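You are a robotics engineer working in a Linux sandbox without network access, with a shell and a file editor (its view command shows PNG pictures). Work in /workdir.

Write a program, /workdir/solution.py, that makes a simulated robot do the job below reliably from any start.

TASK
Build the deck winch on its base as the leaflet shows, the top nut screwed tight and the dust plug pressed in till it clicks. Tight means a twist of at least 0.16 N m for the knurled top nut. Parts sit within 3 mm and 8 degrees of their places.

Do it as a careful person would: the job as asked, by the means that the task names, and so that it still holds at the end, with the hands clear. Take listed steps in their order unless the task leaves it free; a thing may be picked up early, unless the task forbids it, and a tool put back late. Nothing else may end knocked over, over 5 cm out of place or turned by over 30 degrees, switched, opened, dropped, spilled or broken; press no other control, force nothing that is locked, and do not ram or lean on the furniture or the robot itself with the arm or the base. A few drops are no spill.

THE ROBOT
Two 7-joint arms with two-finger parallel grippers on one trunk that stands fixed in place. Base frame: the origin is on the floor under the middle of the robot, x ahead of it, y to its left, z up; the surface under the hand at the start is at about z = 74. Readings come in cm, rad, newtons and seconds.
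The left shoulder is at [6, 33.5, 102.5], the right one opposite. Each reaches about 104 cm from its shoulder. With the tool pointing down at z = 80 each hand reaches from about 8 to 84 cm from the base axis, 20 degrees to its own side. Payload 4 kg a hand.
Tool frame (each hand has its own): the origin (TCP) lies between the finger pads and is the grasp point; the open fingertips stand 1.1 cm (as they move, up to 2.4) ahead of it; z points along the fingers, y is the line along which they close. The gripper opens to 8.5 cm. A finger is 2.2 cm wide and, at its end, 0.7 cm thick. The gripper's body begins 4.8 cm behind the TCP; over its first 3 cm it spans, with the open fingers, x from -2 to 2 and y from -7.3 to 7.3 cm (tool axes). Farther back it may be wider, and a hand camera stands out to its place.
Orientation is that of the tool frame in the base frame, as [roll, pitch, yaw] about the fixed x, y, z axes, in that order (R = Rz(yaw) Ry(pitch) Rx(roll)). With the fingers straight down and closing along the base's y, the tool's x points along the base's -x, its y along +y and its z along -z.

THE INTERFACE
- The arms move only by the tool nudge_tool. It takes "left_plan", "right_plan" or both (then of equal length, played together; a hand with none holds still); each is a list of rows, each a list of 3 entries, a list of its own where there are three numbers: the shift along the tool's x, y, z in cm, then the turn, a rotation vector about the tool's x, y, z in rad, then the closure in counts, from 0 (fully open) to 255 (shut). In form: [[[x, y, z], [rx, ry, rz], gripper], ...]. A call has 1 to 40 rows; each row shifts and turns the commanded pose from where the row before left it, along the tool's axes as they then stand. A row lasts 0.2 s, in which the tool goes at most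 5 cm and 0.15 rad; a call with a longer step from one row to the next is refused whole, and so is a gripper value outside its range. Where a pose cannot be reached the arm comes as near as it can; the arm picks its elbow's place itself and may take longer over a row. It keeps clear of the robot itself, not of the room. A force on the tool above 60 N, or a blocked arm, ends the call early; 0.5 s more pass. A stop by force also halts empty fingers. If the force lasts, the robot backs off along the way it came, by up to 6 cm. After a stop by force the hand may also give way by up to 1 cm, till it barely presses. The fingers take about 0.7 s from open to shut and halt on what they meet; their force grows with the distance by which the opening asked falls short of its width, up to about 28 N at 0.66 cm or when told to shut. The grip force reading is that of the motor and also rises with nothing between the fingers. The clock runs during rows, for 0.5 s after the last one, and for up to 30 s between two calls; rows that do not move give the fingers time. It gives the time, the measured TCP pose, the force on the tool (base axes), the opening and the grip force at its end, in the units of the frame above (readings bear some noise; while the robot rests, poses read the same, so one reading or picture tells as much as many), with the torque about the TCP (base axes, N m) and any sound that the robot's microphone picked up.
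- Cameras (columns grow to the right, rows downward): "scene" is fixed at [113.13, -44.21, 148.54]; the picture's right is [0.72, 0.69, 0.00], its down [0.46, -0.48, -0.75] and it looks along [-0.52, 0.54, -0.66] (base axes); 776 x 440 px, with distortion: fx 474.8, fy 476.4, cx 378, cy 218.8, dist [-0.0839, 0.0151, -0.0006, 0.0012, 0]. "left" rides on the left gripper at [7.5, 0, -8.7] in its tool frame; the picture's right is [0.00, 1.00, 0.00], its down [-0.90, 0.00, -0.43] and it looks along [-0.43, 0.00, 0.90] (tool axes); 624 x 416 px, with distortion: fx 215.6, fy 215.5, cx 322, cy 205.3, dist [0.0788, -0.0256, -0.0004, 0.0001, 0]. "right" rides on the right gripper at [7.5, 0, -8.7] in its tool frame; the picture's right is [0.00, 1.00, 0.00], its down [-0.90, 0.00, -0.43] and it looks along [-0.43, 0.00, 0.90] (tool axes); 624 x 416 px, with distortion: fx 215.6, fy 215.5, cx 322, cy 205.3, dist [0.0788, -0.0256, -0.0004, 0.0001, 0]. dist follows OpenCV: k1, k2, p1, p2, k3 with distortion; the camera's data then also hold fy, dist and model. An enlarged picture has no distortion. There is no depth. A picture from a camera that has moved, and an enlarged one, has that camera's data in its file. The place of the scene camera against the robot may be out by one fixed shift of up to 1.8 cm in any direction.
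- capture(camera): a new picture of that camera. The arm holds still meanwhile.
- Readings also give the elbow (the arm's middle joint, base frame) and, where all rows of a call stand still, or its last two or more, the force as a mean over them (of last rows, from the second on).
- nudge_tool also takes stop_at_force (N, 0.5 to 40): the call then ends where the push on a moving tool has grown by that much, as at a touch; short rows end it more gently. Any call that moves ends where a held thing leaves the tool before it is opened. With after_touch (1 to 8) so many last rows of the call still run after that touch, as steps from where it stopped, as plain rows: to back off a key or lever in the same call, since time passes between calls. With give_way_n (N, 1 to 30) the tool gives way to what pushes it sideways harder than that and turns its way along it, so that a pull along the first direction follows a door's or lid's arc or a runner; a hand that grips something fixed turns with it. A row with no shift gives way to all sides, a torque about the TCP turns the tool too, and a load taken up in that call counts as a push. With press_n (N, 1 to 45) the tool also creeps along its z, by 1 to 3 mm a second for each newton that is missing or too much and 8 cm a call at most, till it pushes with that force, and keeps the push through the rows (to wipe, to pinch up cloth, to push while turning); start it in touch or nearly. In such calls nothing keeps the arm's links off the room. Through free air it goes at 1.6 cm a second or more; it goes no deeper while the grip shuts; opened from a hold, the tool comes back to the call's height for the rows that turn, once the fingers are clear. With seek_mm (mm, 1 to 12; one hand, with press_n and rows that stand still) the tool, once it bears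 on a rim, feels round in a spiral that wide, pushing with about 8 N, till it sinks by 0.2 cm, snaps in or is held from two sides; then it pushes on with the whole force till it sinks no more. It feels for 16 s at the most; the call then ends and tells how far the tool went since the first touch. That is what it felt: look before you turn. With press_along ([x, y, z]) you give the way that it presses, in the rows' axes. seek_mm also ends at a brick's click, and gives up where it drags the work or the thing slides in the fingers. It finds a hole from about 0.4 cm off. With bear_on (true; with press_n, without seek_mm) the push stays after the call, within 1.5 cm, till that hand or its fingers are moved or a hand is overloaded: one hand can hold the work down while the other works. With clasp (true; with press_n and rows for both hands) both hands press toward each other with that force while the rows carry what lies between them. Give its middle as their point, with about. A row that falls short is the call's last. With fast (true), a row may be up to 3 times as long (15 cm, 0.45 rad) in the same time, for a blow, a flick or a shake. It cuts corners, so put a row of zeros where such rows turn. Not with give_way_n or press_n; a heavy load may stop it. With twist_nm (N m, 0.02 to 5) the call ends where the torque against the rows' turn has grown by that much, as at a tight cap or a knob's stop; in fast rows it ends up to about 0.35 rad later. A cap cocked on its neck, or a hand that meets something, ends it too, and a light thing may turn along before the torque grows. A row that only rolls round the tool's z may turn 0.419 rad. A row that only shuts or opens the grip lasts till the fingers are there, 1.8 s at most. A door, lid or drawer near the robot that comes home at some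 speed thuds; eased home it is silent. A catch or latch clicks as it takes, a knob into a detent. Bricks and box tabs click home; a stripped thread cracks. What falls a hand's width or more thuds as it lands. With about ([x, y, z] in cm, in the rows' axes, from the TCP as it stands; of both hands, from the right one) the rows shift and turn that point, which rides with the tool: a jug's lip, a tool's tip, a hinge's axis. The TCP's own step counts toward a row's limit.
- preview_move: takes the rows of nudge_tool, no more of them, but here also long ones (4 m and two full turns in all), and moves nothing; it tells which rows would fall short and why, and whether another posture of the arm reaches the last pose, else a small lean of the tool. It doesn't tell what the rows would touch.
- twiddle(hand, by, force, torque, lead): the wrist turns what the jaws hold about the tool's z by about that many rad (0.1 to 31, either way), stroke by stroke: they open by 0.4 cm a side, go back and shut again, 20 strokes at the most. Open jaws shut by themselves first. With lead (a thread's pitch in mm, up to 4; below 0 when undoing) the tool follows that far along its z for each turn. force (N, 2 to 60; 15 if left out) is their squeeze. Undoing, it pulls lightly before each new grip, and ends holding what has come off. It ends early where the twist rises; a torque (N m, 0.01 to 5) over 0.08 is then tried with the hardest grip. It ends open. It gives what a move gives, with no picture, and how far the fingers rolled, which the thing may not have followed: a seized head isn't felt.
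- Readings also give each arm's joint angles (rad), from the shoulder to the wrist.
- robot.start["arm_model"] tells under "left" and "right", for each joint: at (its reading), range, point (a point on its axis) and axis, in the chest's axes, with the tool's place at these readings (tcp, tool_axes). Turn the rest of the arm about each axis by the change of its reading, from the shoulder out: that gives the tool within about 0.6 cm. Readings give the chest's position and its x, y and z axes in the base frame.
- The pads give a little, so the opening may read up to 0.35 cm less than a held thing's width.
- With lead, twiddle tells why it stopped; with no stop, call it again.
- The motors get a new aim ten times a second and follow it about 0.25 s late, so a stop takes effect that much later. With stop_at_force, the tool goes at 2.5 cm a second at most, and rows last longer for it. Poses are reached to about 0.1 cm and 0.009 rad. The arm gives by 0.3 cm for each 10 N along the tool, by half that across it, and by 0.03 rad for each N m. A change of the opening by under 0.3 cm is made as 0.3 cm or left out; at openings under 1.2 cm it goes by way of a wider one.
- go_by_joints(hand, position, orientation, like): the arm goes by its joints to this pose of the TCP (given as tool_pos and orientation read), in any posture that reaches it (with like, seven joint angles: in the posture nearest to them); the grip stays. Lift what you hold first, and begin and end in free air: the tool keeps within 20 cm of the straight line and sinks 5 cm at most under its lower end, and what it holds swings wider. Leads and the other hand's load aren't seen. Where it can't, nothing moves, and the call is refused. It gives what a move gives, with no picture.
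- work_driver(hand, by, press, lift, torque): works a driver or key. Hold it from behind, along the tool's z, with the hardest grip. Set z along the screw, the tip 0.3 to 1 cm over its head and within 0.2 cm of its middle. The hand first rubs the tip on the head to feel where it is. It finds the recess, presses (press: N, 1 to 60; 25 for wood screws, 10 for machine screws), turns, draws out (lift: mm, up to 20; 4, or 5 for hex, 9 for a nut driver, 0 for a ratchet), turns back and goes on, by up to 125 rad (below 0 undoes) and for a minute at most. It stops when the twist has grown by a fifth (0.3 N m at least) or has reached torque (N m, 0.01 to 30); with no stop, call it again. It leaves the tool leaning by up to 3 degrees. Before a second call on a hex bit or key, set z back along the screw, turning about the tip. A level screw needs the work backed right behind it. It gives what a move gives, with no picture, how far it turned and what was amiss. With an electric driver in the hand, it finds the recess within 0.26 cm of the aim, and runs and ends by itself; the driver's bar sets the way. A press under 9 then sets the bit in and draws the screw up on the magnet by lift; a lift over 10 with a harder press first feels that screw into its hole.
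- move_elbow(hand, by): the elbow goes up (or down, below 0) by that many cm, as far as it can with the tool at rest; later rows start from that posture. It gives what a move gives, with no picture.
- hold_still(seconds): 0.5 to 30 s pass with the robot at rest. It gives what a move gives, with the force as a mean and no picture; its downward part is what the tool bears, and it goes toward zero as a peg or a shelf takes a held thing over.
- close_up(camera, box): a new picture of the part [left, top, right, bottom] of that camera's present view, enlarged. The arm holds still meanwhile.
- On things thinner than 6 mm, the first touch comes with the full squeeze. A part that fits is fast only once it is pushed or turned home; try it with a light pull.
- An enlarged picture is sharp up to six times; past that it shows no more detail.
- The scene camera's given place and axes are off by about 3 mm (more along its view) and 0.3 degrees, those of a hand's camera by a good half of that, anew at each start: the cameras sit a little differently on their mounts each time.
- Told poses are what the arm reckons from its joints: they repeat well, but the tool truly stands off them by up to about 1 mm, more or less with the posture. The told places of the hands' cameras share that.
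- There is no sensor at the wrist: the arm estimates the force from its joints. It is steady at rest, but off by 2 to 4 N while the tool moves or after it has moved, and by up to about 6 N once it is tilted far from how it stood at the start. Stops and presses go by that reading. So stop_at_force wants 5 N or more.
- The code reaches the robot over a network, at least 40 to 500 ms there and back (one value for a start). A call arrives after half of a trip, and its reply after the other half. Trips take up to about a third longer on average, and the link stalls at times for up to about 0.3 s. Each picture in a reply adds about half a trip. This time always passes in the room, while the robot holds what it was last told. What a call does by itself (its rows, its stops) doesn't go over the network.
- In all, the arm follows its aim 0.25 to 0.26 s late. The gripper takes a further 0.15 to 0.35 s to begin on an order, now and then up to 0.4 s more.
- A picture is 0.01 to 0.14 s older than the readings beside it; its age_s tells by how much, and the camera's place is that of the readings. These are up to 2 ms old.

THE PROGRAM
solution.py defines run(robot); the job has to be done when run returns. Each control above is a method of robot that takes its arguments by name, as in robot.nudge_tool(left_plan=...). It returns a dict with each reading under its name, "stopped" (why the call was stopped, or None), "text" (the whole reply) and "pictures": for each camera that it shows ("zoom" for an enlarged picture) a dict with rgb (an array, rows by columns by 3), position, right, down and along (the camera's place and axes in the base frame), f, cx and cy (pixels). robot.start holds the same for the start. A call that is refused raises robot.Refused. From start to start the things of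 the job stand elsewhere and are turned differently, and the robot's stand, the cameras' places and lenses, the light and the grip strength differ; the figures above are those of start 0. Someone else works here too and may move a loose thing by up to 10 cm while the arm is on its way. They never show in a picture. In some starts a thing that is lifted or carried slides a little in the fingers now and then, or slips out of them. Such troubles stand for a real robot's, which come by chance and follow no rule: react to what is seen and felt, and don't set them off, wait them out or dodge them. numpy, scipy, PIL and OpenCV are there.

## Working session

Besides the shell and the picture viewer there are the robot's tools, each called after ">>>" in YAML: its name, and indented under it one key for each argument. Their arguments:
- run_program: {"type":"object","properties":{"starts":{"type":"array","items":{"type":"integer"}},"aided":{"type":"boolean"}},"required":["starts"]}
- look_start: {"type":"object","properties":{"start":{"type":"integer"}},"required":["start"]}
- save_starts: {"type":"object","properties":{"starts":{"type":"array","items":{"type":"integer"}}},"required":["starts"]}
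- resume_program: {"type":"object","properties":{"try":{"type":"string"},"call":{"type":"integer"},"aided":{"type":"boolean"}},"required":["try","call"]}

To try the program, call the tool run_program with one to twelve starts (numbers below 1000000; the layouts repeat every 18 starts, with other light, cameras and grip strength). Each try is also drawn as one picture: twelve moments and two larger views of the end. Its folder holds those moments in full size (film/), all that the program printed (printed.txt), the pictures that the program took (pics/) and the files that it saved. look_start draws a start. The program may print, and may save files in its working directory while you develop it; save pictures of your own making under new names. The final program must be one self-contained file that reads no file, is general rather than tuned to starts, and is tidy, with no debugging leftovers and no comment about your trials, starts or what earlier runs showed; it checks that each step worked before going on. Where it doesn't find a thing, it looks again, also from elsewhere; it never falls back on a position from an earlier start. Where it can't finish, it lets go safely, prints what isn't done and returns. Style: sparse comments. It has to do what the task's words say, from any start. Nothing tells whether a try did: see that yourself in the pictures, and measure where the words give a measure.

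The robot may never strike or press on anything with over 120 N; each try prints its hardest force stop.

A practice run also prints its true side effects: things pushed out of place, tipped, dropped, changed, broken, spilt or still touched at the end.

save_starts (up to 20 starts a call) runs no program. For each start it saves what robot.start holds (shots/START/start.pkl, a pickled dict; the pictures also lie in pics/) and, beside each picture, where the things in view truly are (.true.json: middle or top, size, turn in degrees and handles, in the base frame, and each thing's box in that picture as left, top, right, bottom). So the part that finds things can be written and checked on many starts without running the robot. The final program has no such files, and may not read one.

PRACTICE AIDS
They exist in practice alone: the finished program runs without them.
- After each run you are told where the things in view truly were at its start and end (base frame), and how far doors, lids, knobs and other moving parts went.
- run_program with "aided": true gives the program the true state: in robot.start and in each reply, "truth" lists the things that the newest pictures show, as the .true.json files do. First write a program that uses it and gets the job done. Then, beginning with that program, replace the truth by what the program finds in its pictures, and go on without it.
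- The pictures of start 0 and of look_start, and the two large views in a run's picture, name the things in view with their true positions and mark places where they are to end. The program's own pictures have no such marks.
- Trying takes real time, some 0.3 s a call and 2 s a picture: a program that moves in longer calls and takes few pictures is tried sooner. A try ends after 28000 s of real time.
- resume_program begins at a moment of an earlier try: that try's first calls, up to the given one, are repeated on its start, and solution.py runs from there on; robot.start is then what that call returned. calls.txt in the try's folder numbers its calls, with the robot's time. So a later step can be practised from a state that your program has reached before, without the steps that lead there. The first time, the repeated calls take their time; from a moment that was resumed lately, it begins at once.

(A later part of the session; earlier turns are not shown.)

```bash
cd /workdir && wc -l dev/p*.py && cat dev/p1_shapes.py
```

```text
  249 dev/p1_shapes.py
  176 dev/p2_vision.py
  364 dev/p3_survey.py
  308 dev/p4_plan.py
  187 dev/p5_arm.py
  377 dev/p6_job.py
 1661 total
"""Builds the deck winch as its leaflet shows. Lengths in cm, angles in rad."""
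import collections
import functools
import itertools
import math

import cv2
import numpy as np

EX, EY, EZ = np.eye(3)
ZERO = np.zeros(3)
DOWN = np.diag([-1.0, 1.0, -1.0])
DEG = math.pi / 180
SIDE = {"left": 1, "right": -1}


class Trouble(Exception):
    """Something went wrong that another attempt may mend; the weight is what it takes of the patience."""

    def __init__(self, what, weight=1, where=None):
        super().__init__(what)
        self.weight, self.where = weight, where


class GiveUp(Exception):
    """The job cannot be finished."""


def norm(v):
    return float(np.linalg.norm(v))


def rot(vector):
    return cv2.Rodrigues(np.asarray(vector, float))[0]


def rotvec(R):
    v = np.array([R[2, 1] - R[1, 2], R[0, 2] - R[2, 0], R[1, 0] - R[0, 1]]) / 2
    return v * math.atan2(norm(v), (np.trace(R) - 1) / 2) / max(norm(v), 1e-12)


def attitude(yaw, tilt):
    """Tool axes with the jaws' line level; a positive tilt lifts the camera's side."""
    return rot(EZ * yaw) @ DOWN @ rot(EY * tilt)


def leaning(heading, lean):
    return rot(EZ * heading) @ rot(EY * lean)


def wrap(angle):
    return (angle + math.pi) % (2 * math.pi) - math.pi


class Frame:
    def __init__(self, o, R=np.eye(3)):
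        self.o, self.R = np.array(o, float), R

    def __call__(self, points):
        return np.asarray(points, float) @ self.R.T + self.o

    def __matmul__(self, other):
        return Frame(self(other.o), self.R @ other.R)

    def inverse(self):
        return Frame(-self.R.T @ self.o, self.R.T)

    def moved(self, shift, turn=ZERO):
        return Frame(self.o + shift, rot(turn) @ self.R)


def tool_frame(pose):
    """A pose is (x, y, z, yaw, tilt)."""
    return Frame(pose[:3], attitude(*pose[3:]))


def circle(x, y, z, r, gap=0.09):
    """Points on a level circle, and the tangents there."""
    a = np.linspace(0, 2 * math.pi, int(np.clip(2 * math.pi * r / gap, 24, 120)), endpoint=False)
    return (np.c_[x + r * np.cos(a), y + r * np.sin(a), z + 0 * a], np.c_[-np.sin(a), np.cos(a), 0 * a])


def line(a, b, n):
    a, b = np.array(a, float), np.array(b, float)
    return a + np.linspace(0.06, 0.94, n)[:, None] * (b - a), np.tile((b - a) / norm(b - a), (n, 1))


def joined(edges):
    return np.concatenate([e[0] for e in edges]), np.concatenate([e[1] for e in edges])


class Turned:
    """A turned shape: its outline as (radius, height) and the rims that show as edges."""
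    RES = 0.02

    def __init__(self, outline, rims, extra=()):
        self.outline = np.array(outline, float)
        self.radius, self.height = self.outline.max(0)
        self.rims = joined([circle(0, 0, z, r) for r, z in rims] + list(extra))
        body = np.zeros((int(self.height / self.RES) + 8, int(self.radius / self.RES) + 8), np.uint8)
        both = np.where(self.outline[:, :1] == 0, self.outline - [1, 0], self.outline)
        cv2.fillPoly(body, [np.round(both / self.RES + [0, 3]).astype(np.int32)], 1)
        self.body = cv2.erode(body, np.ones((5, 5), np.uint8))
        skin = [np.linspace(a, b, int(norm(b - a) / 0.15) + 2) for a, b in zip(self.outline, np.roll(self.outline, 1, 0))]
        self.cloud = np.concatenate([circle(0, 0, z, r, 0.15)[0] for r, z in np.concatenate(skin)])

    def hides(self, points, eye):
        rays, size = eye - points, math.hypot(2 * self.radius, self.height)
        rays /= np.linalg.norm(rays, axis=1, keepdims=True)
        nearest = np.maximum(((EZ * self.height / 2 - points) * rays).sum(1) - size / 2, 0)
        steps = nearest[:, None] + np.linspace(0.25, 1, 60) ** 3 * size
        q = points[:, None] + rays[:, None] * steps[..., None]
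        i = np.clip(q[..., 2] / self.RES + 3.5, 0, self.body.shape[0] - 1).astype(int)
        j = np.minimum(np.hypot(q[..., 0], q[..., 1]) / self.RES + 0.5, self.body.shape[1] - 1).astype(int)
        return self.body[i, j].any(1)

    def edges(self, eye):
        edges, far = [self.rims], math.hypot(eye[0], eye[1])
        for (r, z0), (r1, z1) in zip(self.outline, self.outline[1:]):
            if r == r1 and z1 - z0 > 0.6 and 0 < r < far:
                for s in (-1, 1):
                    a = math.atan2(eye[1], eye[0]) + s * math.acos(r / far)
                    x, y = r * math.cos(a), r * math.sin(a)
                    edges.append(line((x, y, z0), (x, y, z1), int(min(z1 - z0, 3) * 7 * far / norm(eye)) + 2))
        points, tangents = joined(edges)
        seen = ~self.hides(points, eye)
        return points[seen], tangents[seen]


class Wires:
    def __init__(self, edges):
        self.all = joined(edges)

    def edges(self, eye):
        return self.all


class Group:
    """Things as one shape in a frame; those in `hiding` only hide the others."""

    def __init__(self, frame, shown, hiding=()):
        self.shown, self.hiding = ([(t.part, frame.inverse() @ t.frame) for t in some] for some in (shown, hiding))

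    def edges(self, eye):
        edges = []
        for shape, frame in self.shown:
            points, tangents = shape.edges(frame.inverse()(eye))
            points, tangents = frame(points), tangents @ frame.R.T
            for other, place in self.shown + self.hiding:
                if place is not frame:
                    seen = ~other.hides(place.inverse()(points), place.inverse()(eye))
                    points, tangents = points[seen], tangents[seen]
            edges.append((points, tangents))
        return joined(edges)


class Part(Turned):
    """spot: height, inner and outer radius of a face in the part's colour.

    grip: the width there, the lowest and highest height of that band, and where the pads had best end.
    """

    def __init__(self, name, outline, rims, colour, spot, grip, two_way=False, lying=90):
        super().__init__(outline, rims or [corner for corner in outline if corner[0]])
        self.name, self.colour, self.spot, self.two_way = name, colour, spot, two_way
        self.width, *self.band, self.pad_end = grip
        if self.width / 2 > self.radius:
            self.radius = self.width / 2
            self.cloud = np.concatenate([self.cloud] + [circle(0, 0, z, self.radius)[0] for z in self.band])
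        self.lying, self.size = lying * DEG, max(self.radius, self.height / 2)


def ring(bore, radius, height, bevel):
    half = [(bore, bevel), (bore + bevel, 0), (radius - bevel, 0), (radius, bevel)]
    return half + [(r, height - z) for r, z in half[::-1]]


PIN = Part("gear pin", [(0, 0), (0.3, 0), (0.4, 0.1), (0.4, 2.4), (0.3, 2.5), (0, 2.5)],
           None, "bare", (2.5, 0, 0.33), (0.8, 1.2, 2.4, 1.2), True)
GEAR = Part("gear", [(0.43, 0), (1.16, 0), (1.16, 1.2), (0.43, 1.2)],
            [(0.43, 1.2), (0.43, 1.2), (1.16, 1.2), (1.4, 1.2), (0.43, 0)],
            "brass", (1.2, 0.5, 1.2), (2.8, 0.25, 1.2, 0.25), True)
WASHER = Part("thrust washer", ring(1.25, 2.2, 0.4, 0.08), None,
              "red", (0.4, 1.3, 2.15), (4.4, 0.04, 0.36, -0.3), True)
BEARING = Part("roller bearing", ring(1.25, 1.8, 1.8, 0.12), None,
               "black", (1.8, 1.3, 1.75), (3.6, 0.35, 1.7, 0.35), True)
SPACER = Part("bearing spacer", ring(1.25, 1.75, 1.2, 0.08), None,
              "white", (1.2, 1.3, 1.7), (3.5, 0.25, 1.15, 0.25), True)
SHAFT = Part("drive shaft", [(0, 0), (0.7, 0), (0.7, 5.0), (1.1, 5.0), (1.1, 6.4), (0.6, 6.4), (0.6, 5.4), (0, 5.4)],
             [(0.64, 0), (0.7, 0.06), (1.1, 5.0), (1.1, 6.34), (1.04, 6.4), (0.6, 6.4)],
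             "bare", (6.4, 0.65, 1.05), (2.2, 5.2, 6.35, 5.2), lying=85.4)
DRUM = Part("drum", [(4.8, 0), (5.3, 0), (5.3, 1.5), (5.0, 2.1), (2.5, 3.5), (2.5, 5.1), (2.9, 5.6), (2.9, 6.87),
                     (2.82, 6.95), (1.87, 6.95), (1.87, 2), (4.8, 1.5)],
            [(1.87, 6.95), (2.82, 6.95), (2.9, 6.87), (5.0, 2.1)], "bare", (2.1, 3.4, 4.8), (5.8, 5.6, 6.85, 4.5))
NUT = Part("top nut", [(1.225, 0), (2.0, 0), (2.2, 0.2), (2.2, 1.2), (2.0, 1.4), (1.225, 1.4)],
           None, "brass", (1.4, 1.3, 2.0), (4.5, 0.25, 1.2, 0.25), True)
PLUG = Part("dust plug", [(0, 0), (0.55, 0), (0.55, 1.0), (1.25, 1.0), (1.25, 1.68), (1.13, 1.8), (0, 1.8)],
            [(1.25, 1.0), (1.25, 1.68), (1.13, 1.8), (0.55, 0)], "black", (1.8, 0, 1.2), (2.5, 1.0, 1.7, 0.7))
COUNTS = {DRUM: 1, NUT: 1, WASHER: 1, BEARING: 2, SPACER: 1, GEAR: 2, PLUG: 1, SHAFT: 1, PIN: 2}

STAND, PLATE, DISC, COLLAR, POST, PIN_CIRCLE = 0.8, 1.5, 2.7, 4.3, 10.8, 3.1
SIGNS = list(itertools.product((-1, 1), repeat=2))
BASE = Turned(
    [(0, 0), (5.5, 0), (5.5, DISC - 0.2), (5.3, DISC), (1.6, DISC), (1.6, COLLAR), (1.2, COLLAR), (1.2, POST - 0.12),
     (1.08, POST), (0, POST)], [(5.3, DISC), (1.08, POST), (0.82, POST)],
    [circle(x * a, y * b, z + 0.03, r) for x, y in SIGNS for a, b, z in ((3.6, 2.6, DISC), (5.8, 5.8, PLATE))
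     for r in (0.175, 0.38)] + [circle(0, y * PIN_CIRCLE, DISC, 0.43, 0.05) for y in (-1, 1)])

# The leaflet's frame lies mid-way along its foot, with x pointing to the reader.
SHEET_HALF, SHEET_RUN, SHEET_TOP, SHEET_DEPTH = 21.0, 13.6, 26.5, 19.3
SHEET = Wires([line((0, -SHEET_HALF, 0.1), (0, SHEET_HALF, 0.1), 60),
               line((-SHEET_RUN, -SHEET_HALF, SHEET_TOP), (-SHEET_RUN, SHEET_HALF, SHEET_TOP), 20)]
              + [line((0, y, 0.1), (-SHEET_RUN, y, SHEET_TOP), 40) for y in (-SHEET_HALF, SHEET_HALF)])
SHEET_BULK = np.array([(x + (-SHEET_RUN - x) * k, y, (SHEET_TOP + 1) * k) for x in (0.7, -SHEET_DEPTH - 1)
                       for k in np.linspace(0, 1, 12) for y in np.linspace(-SHEET_HALF - 1, SHEET_HALF + 1, 18)])

OPEN, SHUT = 8.53, -0.1


def tip_ahead(width):
    """How far the fingertips stand ahead of the TCP at an opening."""
    return math.sqrt(5.75 ** 2 - (3.7 - (OPEN - width) / 2) ** 2) - 3.3


def hand_boxes(width):
    """The hand as (low, high) corners in the tool frame; the pads come first."""
    h, t = width / 2, tip_ahead(width)
    finger = [(1.1, h, h + 0.7, t - 3.75, t), (0.85, h + 0.7, h + 1.4, t - 3.75, t - 0.7),
              (1.4, h + 0.1, h + 2.0, t - 5.2, t - 3.6), (1.4, h + 1.4, h + 3.2, t - 10, t - 4.1)]
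    for k in (0.2, 0.5, 0.8):
        y, z = (h + 0.75) * (1 - k) + 1.32 * k, (t - 4.44) * (1 - k) - 7.75 * k
        finger.append((1.95, y - 0.75, y + 0.9, z - 0.9, z + 0.9))
    boxes = [((-x, min(s * y0, s * y1), z0), (x, max(s * y0, s * y1), z1))
             for x, y0, y1, z0, z1 in finger for s in (-1, 1)]
    boxes += [((-2, -4.4, -9), (2, 4.4, -6.1)), ((-3.2, -2, -9), (3.2, 2, -6.9)), ((-3.8, -4.3, -22), (3.8, 4.3, -8.6)),
              ((-5.3, -1.6, -12.3), (-2.9, 1.6, -8.4)), ((3, -4.6, -16), (7.7, 4.6, -13.3)),
              ((3, -1.3, -12.5), (9.8, 1.3, -8.2))]
    return np.array(boxes, float)


def pad_edges(width):
    h, t, edges = width / 2, tip_ahead(width), []
    for s in (-1, 1):
        edges += [line((-1.1, s * h, t - 0.7), (-1.1, s * h, t - 3.7), 25),
                  line((-0.55, s * h, t), (0.55, s * h, t), 12),
                  line((0.97, s * (h + 0.1), t - 0.14), (0.97, s * (h + 0.6), t - 0.14), 25),
                  line((1.1, s * (h + 0.7), t - 0.5), (1.1, s * (h + 0.7), t - 3.7), 20),
                  line((1.1, s * (h + 0.2), t - 3.75), (1.1, s * (h + 0.7), t - 3.75), 15)]
    return Wires(edges)
```

```bash
cd /workdir && cat dev/p2_vision.py
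```

```text
# ---------------------------------------------------------------- pictures

BINS = 12


class View:
    """A picture without distortion, with its camera's frame and the hand that it shows."""

    def __init__(self, picture, camera, tool=None, width=OPEN):
        self.camera, self.tool, self.width = camera, tool, width
        self.K = np.array([[picture["f"], 0, picture["cx"]], [0, picture.get("fy", picture["f"]), picture["cy"]],
                           [0, 0, 1.0]])
        rgb = np.asarray(picture["rgb"], np.float32)[..., :3]
        self.valid = np.ones(rgb.shape[:2], np.float32)
        if picture.get("dist") is not None:
            dist = np.array(picture["dist"], float)
            rgb, self.valid = cv2.undistort(rgb, self.K, dist), cv2.undistort(self.valid, self.K, dist)
        self.valid = cv2.erode((self.valid > 0.99).astype(np.float32), np.ones((5, 5)), borderValue=0)
        self.rgb = cv2.GaussianBlur(rgb, (0, 0), 0.8)
        root = np.sqrt(self.rgb + 10)
        self.slopes = [cv2.Sobel(root, -1, *d, ksize=3, scale=1 / 8) for d in ((1, 0), (0, 1))]
        self.grain = float(np.median(np.linalg.norm(self.slopes[0], axis=2)[self.valid > 0]))
        self.masks = {}

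    def pixels(self, points):
        q = (np.asarray(points) - self.camera.o) @ self.camera.R @ self.K.T
        return q[..., :2] / np.maximum(q[..., 2:], 0.5)

    def scale(self, point):
        """Pixels to the cm at a point."""
        return self.K[0, 0] / max(float((point - self.camera.o) @ self.camera.R[:, 2]), 0.5)

    @staticmethod
    def read(image, uv):
        flat = np.clip(uv, -9, 9999).astype(np.float32).reshape(len(uv), -1, 2)
        return cv2.remap(image, flat, None, cv2.INTER_LINEAR).reshape(uv.shape[:-1] + image.shape[2:])

    def sees(self, points, margin=0.06):
        seen = self.read(self.valid, self.pixels(points)) > 0.99
        if self.tool is not None:
            local = self.tool.inverse()
            start, boxes = local(points)[:, None], hand_boxes(self.width)[:-2]
            ray = local(self.camera.o) - start + 1e-9
            a, b = (boxes[:, 0] - margin - start) / ray, (boxes[:, 1] + margin - start) / ray
            seen &= ~(np.maximum(np.minimum(a, b).max(2), 0) < np.minimum(np.maximum(a, b).min(2), 1)).any(1)
        return seen

    def blank(self, points):
        """Leaves out what lies behind a convex thing."""
        points = points[(points - self.camera.o) @ self.camera.R[:, 2] > 2]
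        if len(points) > 2:
            cv2.fillConvexPoly(self.valid, cv2.convexHull(np.clip(self.pixels(points), -9e3, 9e3).astype(np.int32)), 0)
            self.masks = {}

    def mask(self, name):
        """Where the picture has a kind of colour, judged against the green bench top."""
        if not self.masks:
            r, g, b = np.moveaxis(self.rgb + 6, 2, 0)
            green = (g > 1.13 * r) & (g > 0.93 * b) & (self.valid > 0)
            top = np.median(self.rgb[green] + 6, 0) if green.mean() > 0.02 else np.array([100, 138, 124])
            red, blue, light = np.log(r / g * top[1] / top[0]), np.log(b / g * top[1] / top[2]), g / top[1]
            bench = (red < 0.15) & (red > -0.25) & (abs(blue) < 0.16) & (light > 0.45) & (light < 1.6)
            free = self.valid.copy()
            for box in [] if self.tool is None else hand_boxes(self.width)[:-2] + [[-0.25], [0.25]]:
                corners = self.pixels(self.tool(list(itertools.product(*box.T))))
                cv2.fillConvexPoly(free, cv2.convexHull(np.clip(corners, -3e3, 3e3).astype(np.int32)), 0)
            kinds = {"bench": bench, "bare": ~bench & (blue > -0.08), "red": red > 0.95,
                     "black": (light < 0.62) & (blue > -0.07) & (red < 0.6) & ~bench,
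                     "white": ~bench & (light > 0.9) & (blue > -0.02) & (red < 0.6),
                     "brass": (red < 0.95) & ((blue < -0.3) | (blue < -0.12) & (g > 235))}
            self.masks = {kind: found & (free > 0) for kind, found in dict(kinds, free=True).items()}
        return self.masks[name].astype(np.float32)

    def mute(self, shape, frame):
        """Wipes out the edges that a known thing accounts for, and the colours along them."""
        points, tangents = shape.edges(frame.inverse()(self.camera.o))
        strokes = self.pixels(frame(points[:, None] + tangents[:, None] * [[-0.15], [0.15]]))
        known = np.zeros(self.valid.shape, np.uint8)
        cv2.polylines(known, np.round(np.clip(strokes, -9e3, 9e3)).astype(np.int32), False, 1, 5)
        self.mask("free")
        for image in self.slopes + list(self.masks.values()):
            image[known > 0] = 0

    def nearness(self, blur, colour):
        """Pictures one under the other: how near each pixel is to an edge, for several directions; then a colour."""
        gx, gy = self.slopes
        floor = 1000 * (0.03 + self.grain)
        edges = cv2.Canny(np.int16(1000 * gx), np.int16(1000 * gy), floor, 1.5 * floor, L2gradient=True) > 0
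        angle = np.arctan2(2 * (gx * gy).sum(2), (gx * gx - gy * gy).sum(2)) / 2 + math.pi / 2
        fields = []
        for direction in np.arange(BINS) * math.pi / BINS:
            along = edges & (np.cos(2 * (angle - direction)) > 0.8) & (self.valid > 0)
            near = np.exp(-0.5 * (cv2.distanceTransform(np.uint8(~along), cv2.DIST_L2, 3) / blur) ** 2)
            fields.append(near - 0.5 * cv2.GaussianBlur(near, (0, 0), 4 * blur))
        near = cv2.GaussianBlur(self.mask(colour), (0, 0), blur / 2)
        return np.concatenate(fields + [near - 0.7 * cv2.GaussianBlur(near, (0, 0), 5 * blur)])

    def profiles(self, points, tangents, reach):
        """Normals of the model's edges, and offsets and strengths of the picture's edges along them."""
        uv = self.pixels(points)
        along = self.pixels(points + 0.01 * tangents) - uv
        along /= np.linalg.norm(along, axis=1, keepdims=True) + 1e-12
        normal = along[:, ::-1] * [1, -1]
        offsets = np.arange(-reach - 1, reach + 2.0)
        at = uv[:, None] + normal[:, None] * offsets[:, None]
        gx, gy = (self.read(s, at) for s in self.slopes)
        across, askew = (np.linalg.norm(gx * d[:, None, :1] + gy * d[:, None, 1:], axis=2) for d in (normal, along))
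        a, b, c = across[:, :-2], across[:, 1:-1], across[:, 2:]
        clear = np.maximum(b - 1.5 * askew[:, 1:-1] - self.grain, 0)
        strength = (b > a) * (b >= c) * clear / (clear + 0.06) * (self.read(self.valid, at[:, 1:-1]) > 0.99)
        return normal, offsets[1:-1] + np.clip((a - c) / (2 * (a - 2 * b + c) - 1e-9), -0.5, 0.5), strength


def shifts(*directions):
    return [(np.array(d, float), ZERO) for d in directions]


FLAT = shifts(EX, EY)
SPIN = [(ZERO, EZ * 0.2)]


def turns(frame, pivot, *axes):
    return [(np.cross(0.2 * axis, frame.o - pivot), 0.2 * axis) for axis in axes]


def fit(views, shape, frame, moves, reach, stiffness=0.0, margin=0.06, rough=0.0):
    """Moves a shape till its edges lie on the pictures' edges; gives its frame and the share of edges met.

    moves are (shift, turn) pairs; the first two are searched within reach, the rest refined from `rough` off.
    """
    support, total = 0.0, np.zeros(len(moves))
    for coarse in (True, False):
        rows = []
        for view in views:
            points, tangents = shape.edges(frame.inverse()(view.camera.o))
            points, tangents = frame(points), tangents @ frame.R.T
            seen = view.sees(points, margin) if len(points) else np.zeros(0, bool)
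            if seen.sum() < max(12, 0.2 * len(seen)):
                continue
            points, tangents, scale = points[seen], tangents[seen], view.scale(frame.o)
            blur = max(1.2, scale * reach / 14, scale * rough) if coarse else 1.5
            span = int(min(scale * reach * 1.5, 150) + 3 * blur) if coarse else 6
            normal, offset, strength = view.profiles(points, tangents, span)
            gains = [((view.pixels(points + 0.01 * (v + np.cross(w, points - frame.o))) - view.pixels(points))
                      * normal).sum(1) / 0.01 for v, w in moves]
            rows.append((np.stack(gains, 1), offset, strength, blur, span))
        if not rows:
            return frame, 0.0
        step = np.zeros(len(moves))
        if coarse:
            ticks = np.linspace(-reach, reach, 29)
            grid = np.array(list(itertools.product(ticks, ticks)))
            score = -1e-3 * (grid ** 2).sum(1)
            for gain, _, strength, blur, span in rows:
                gaps = np.arange(2 * span + 1)
                bell = np.exp(-0.5 * ((gaps[:, None] - gaps) / blur) ** 2).astype(np.float32)
                spread = np.minimum(strength @ bell, 1)
                index = np.clip(np.round(gain[:, :2] @ grid.T).astype(int) + span, 0, 2 * span)
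                score = score + np.take_along_axis(spread, index, 1).sum(0)
            step[:2] = grid[score.argmax()]
        for share in (1, 1, 0.7, 0.7, 0.4, 0.4, 0.2, 0, 0):
            lhs, rhs, met = np.diag(stiffness + np.full(len(moves), 1.0)), -stiffness * (total + step), []
            for gain, offset, strength, blur, _ in rows:
                miss = offset - (gain @ step)[:, None]
                weight = strength * np.exp(-0.5 * (miss / (1 + share * (1.3 * blur - 1))) ** 2)
                pick = np.arange(len(gain)), weight.argmax(1)
                lhs += (gain.T * weight[pick]) @ gain
                rhs = rhs + (gain.T * weight[pick]) @ miss[pick]
                met.append(weight[pick])
            step += np.linalg.solve(lhs, rhs)
        total += step
        support = float(np.concatenate(met).mean())
        frame = frame.moved(step @ np.array([m[0] for m in moves]), step @ np.array([m[1] for m in moves]))
    return frame, support
```

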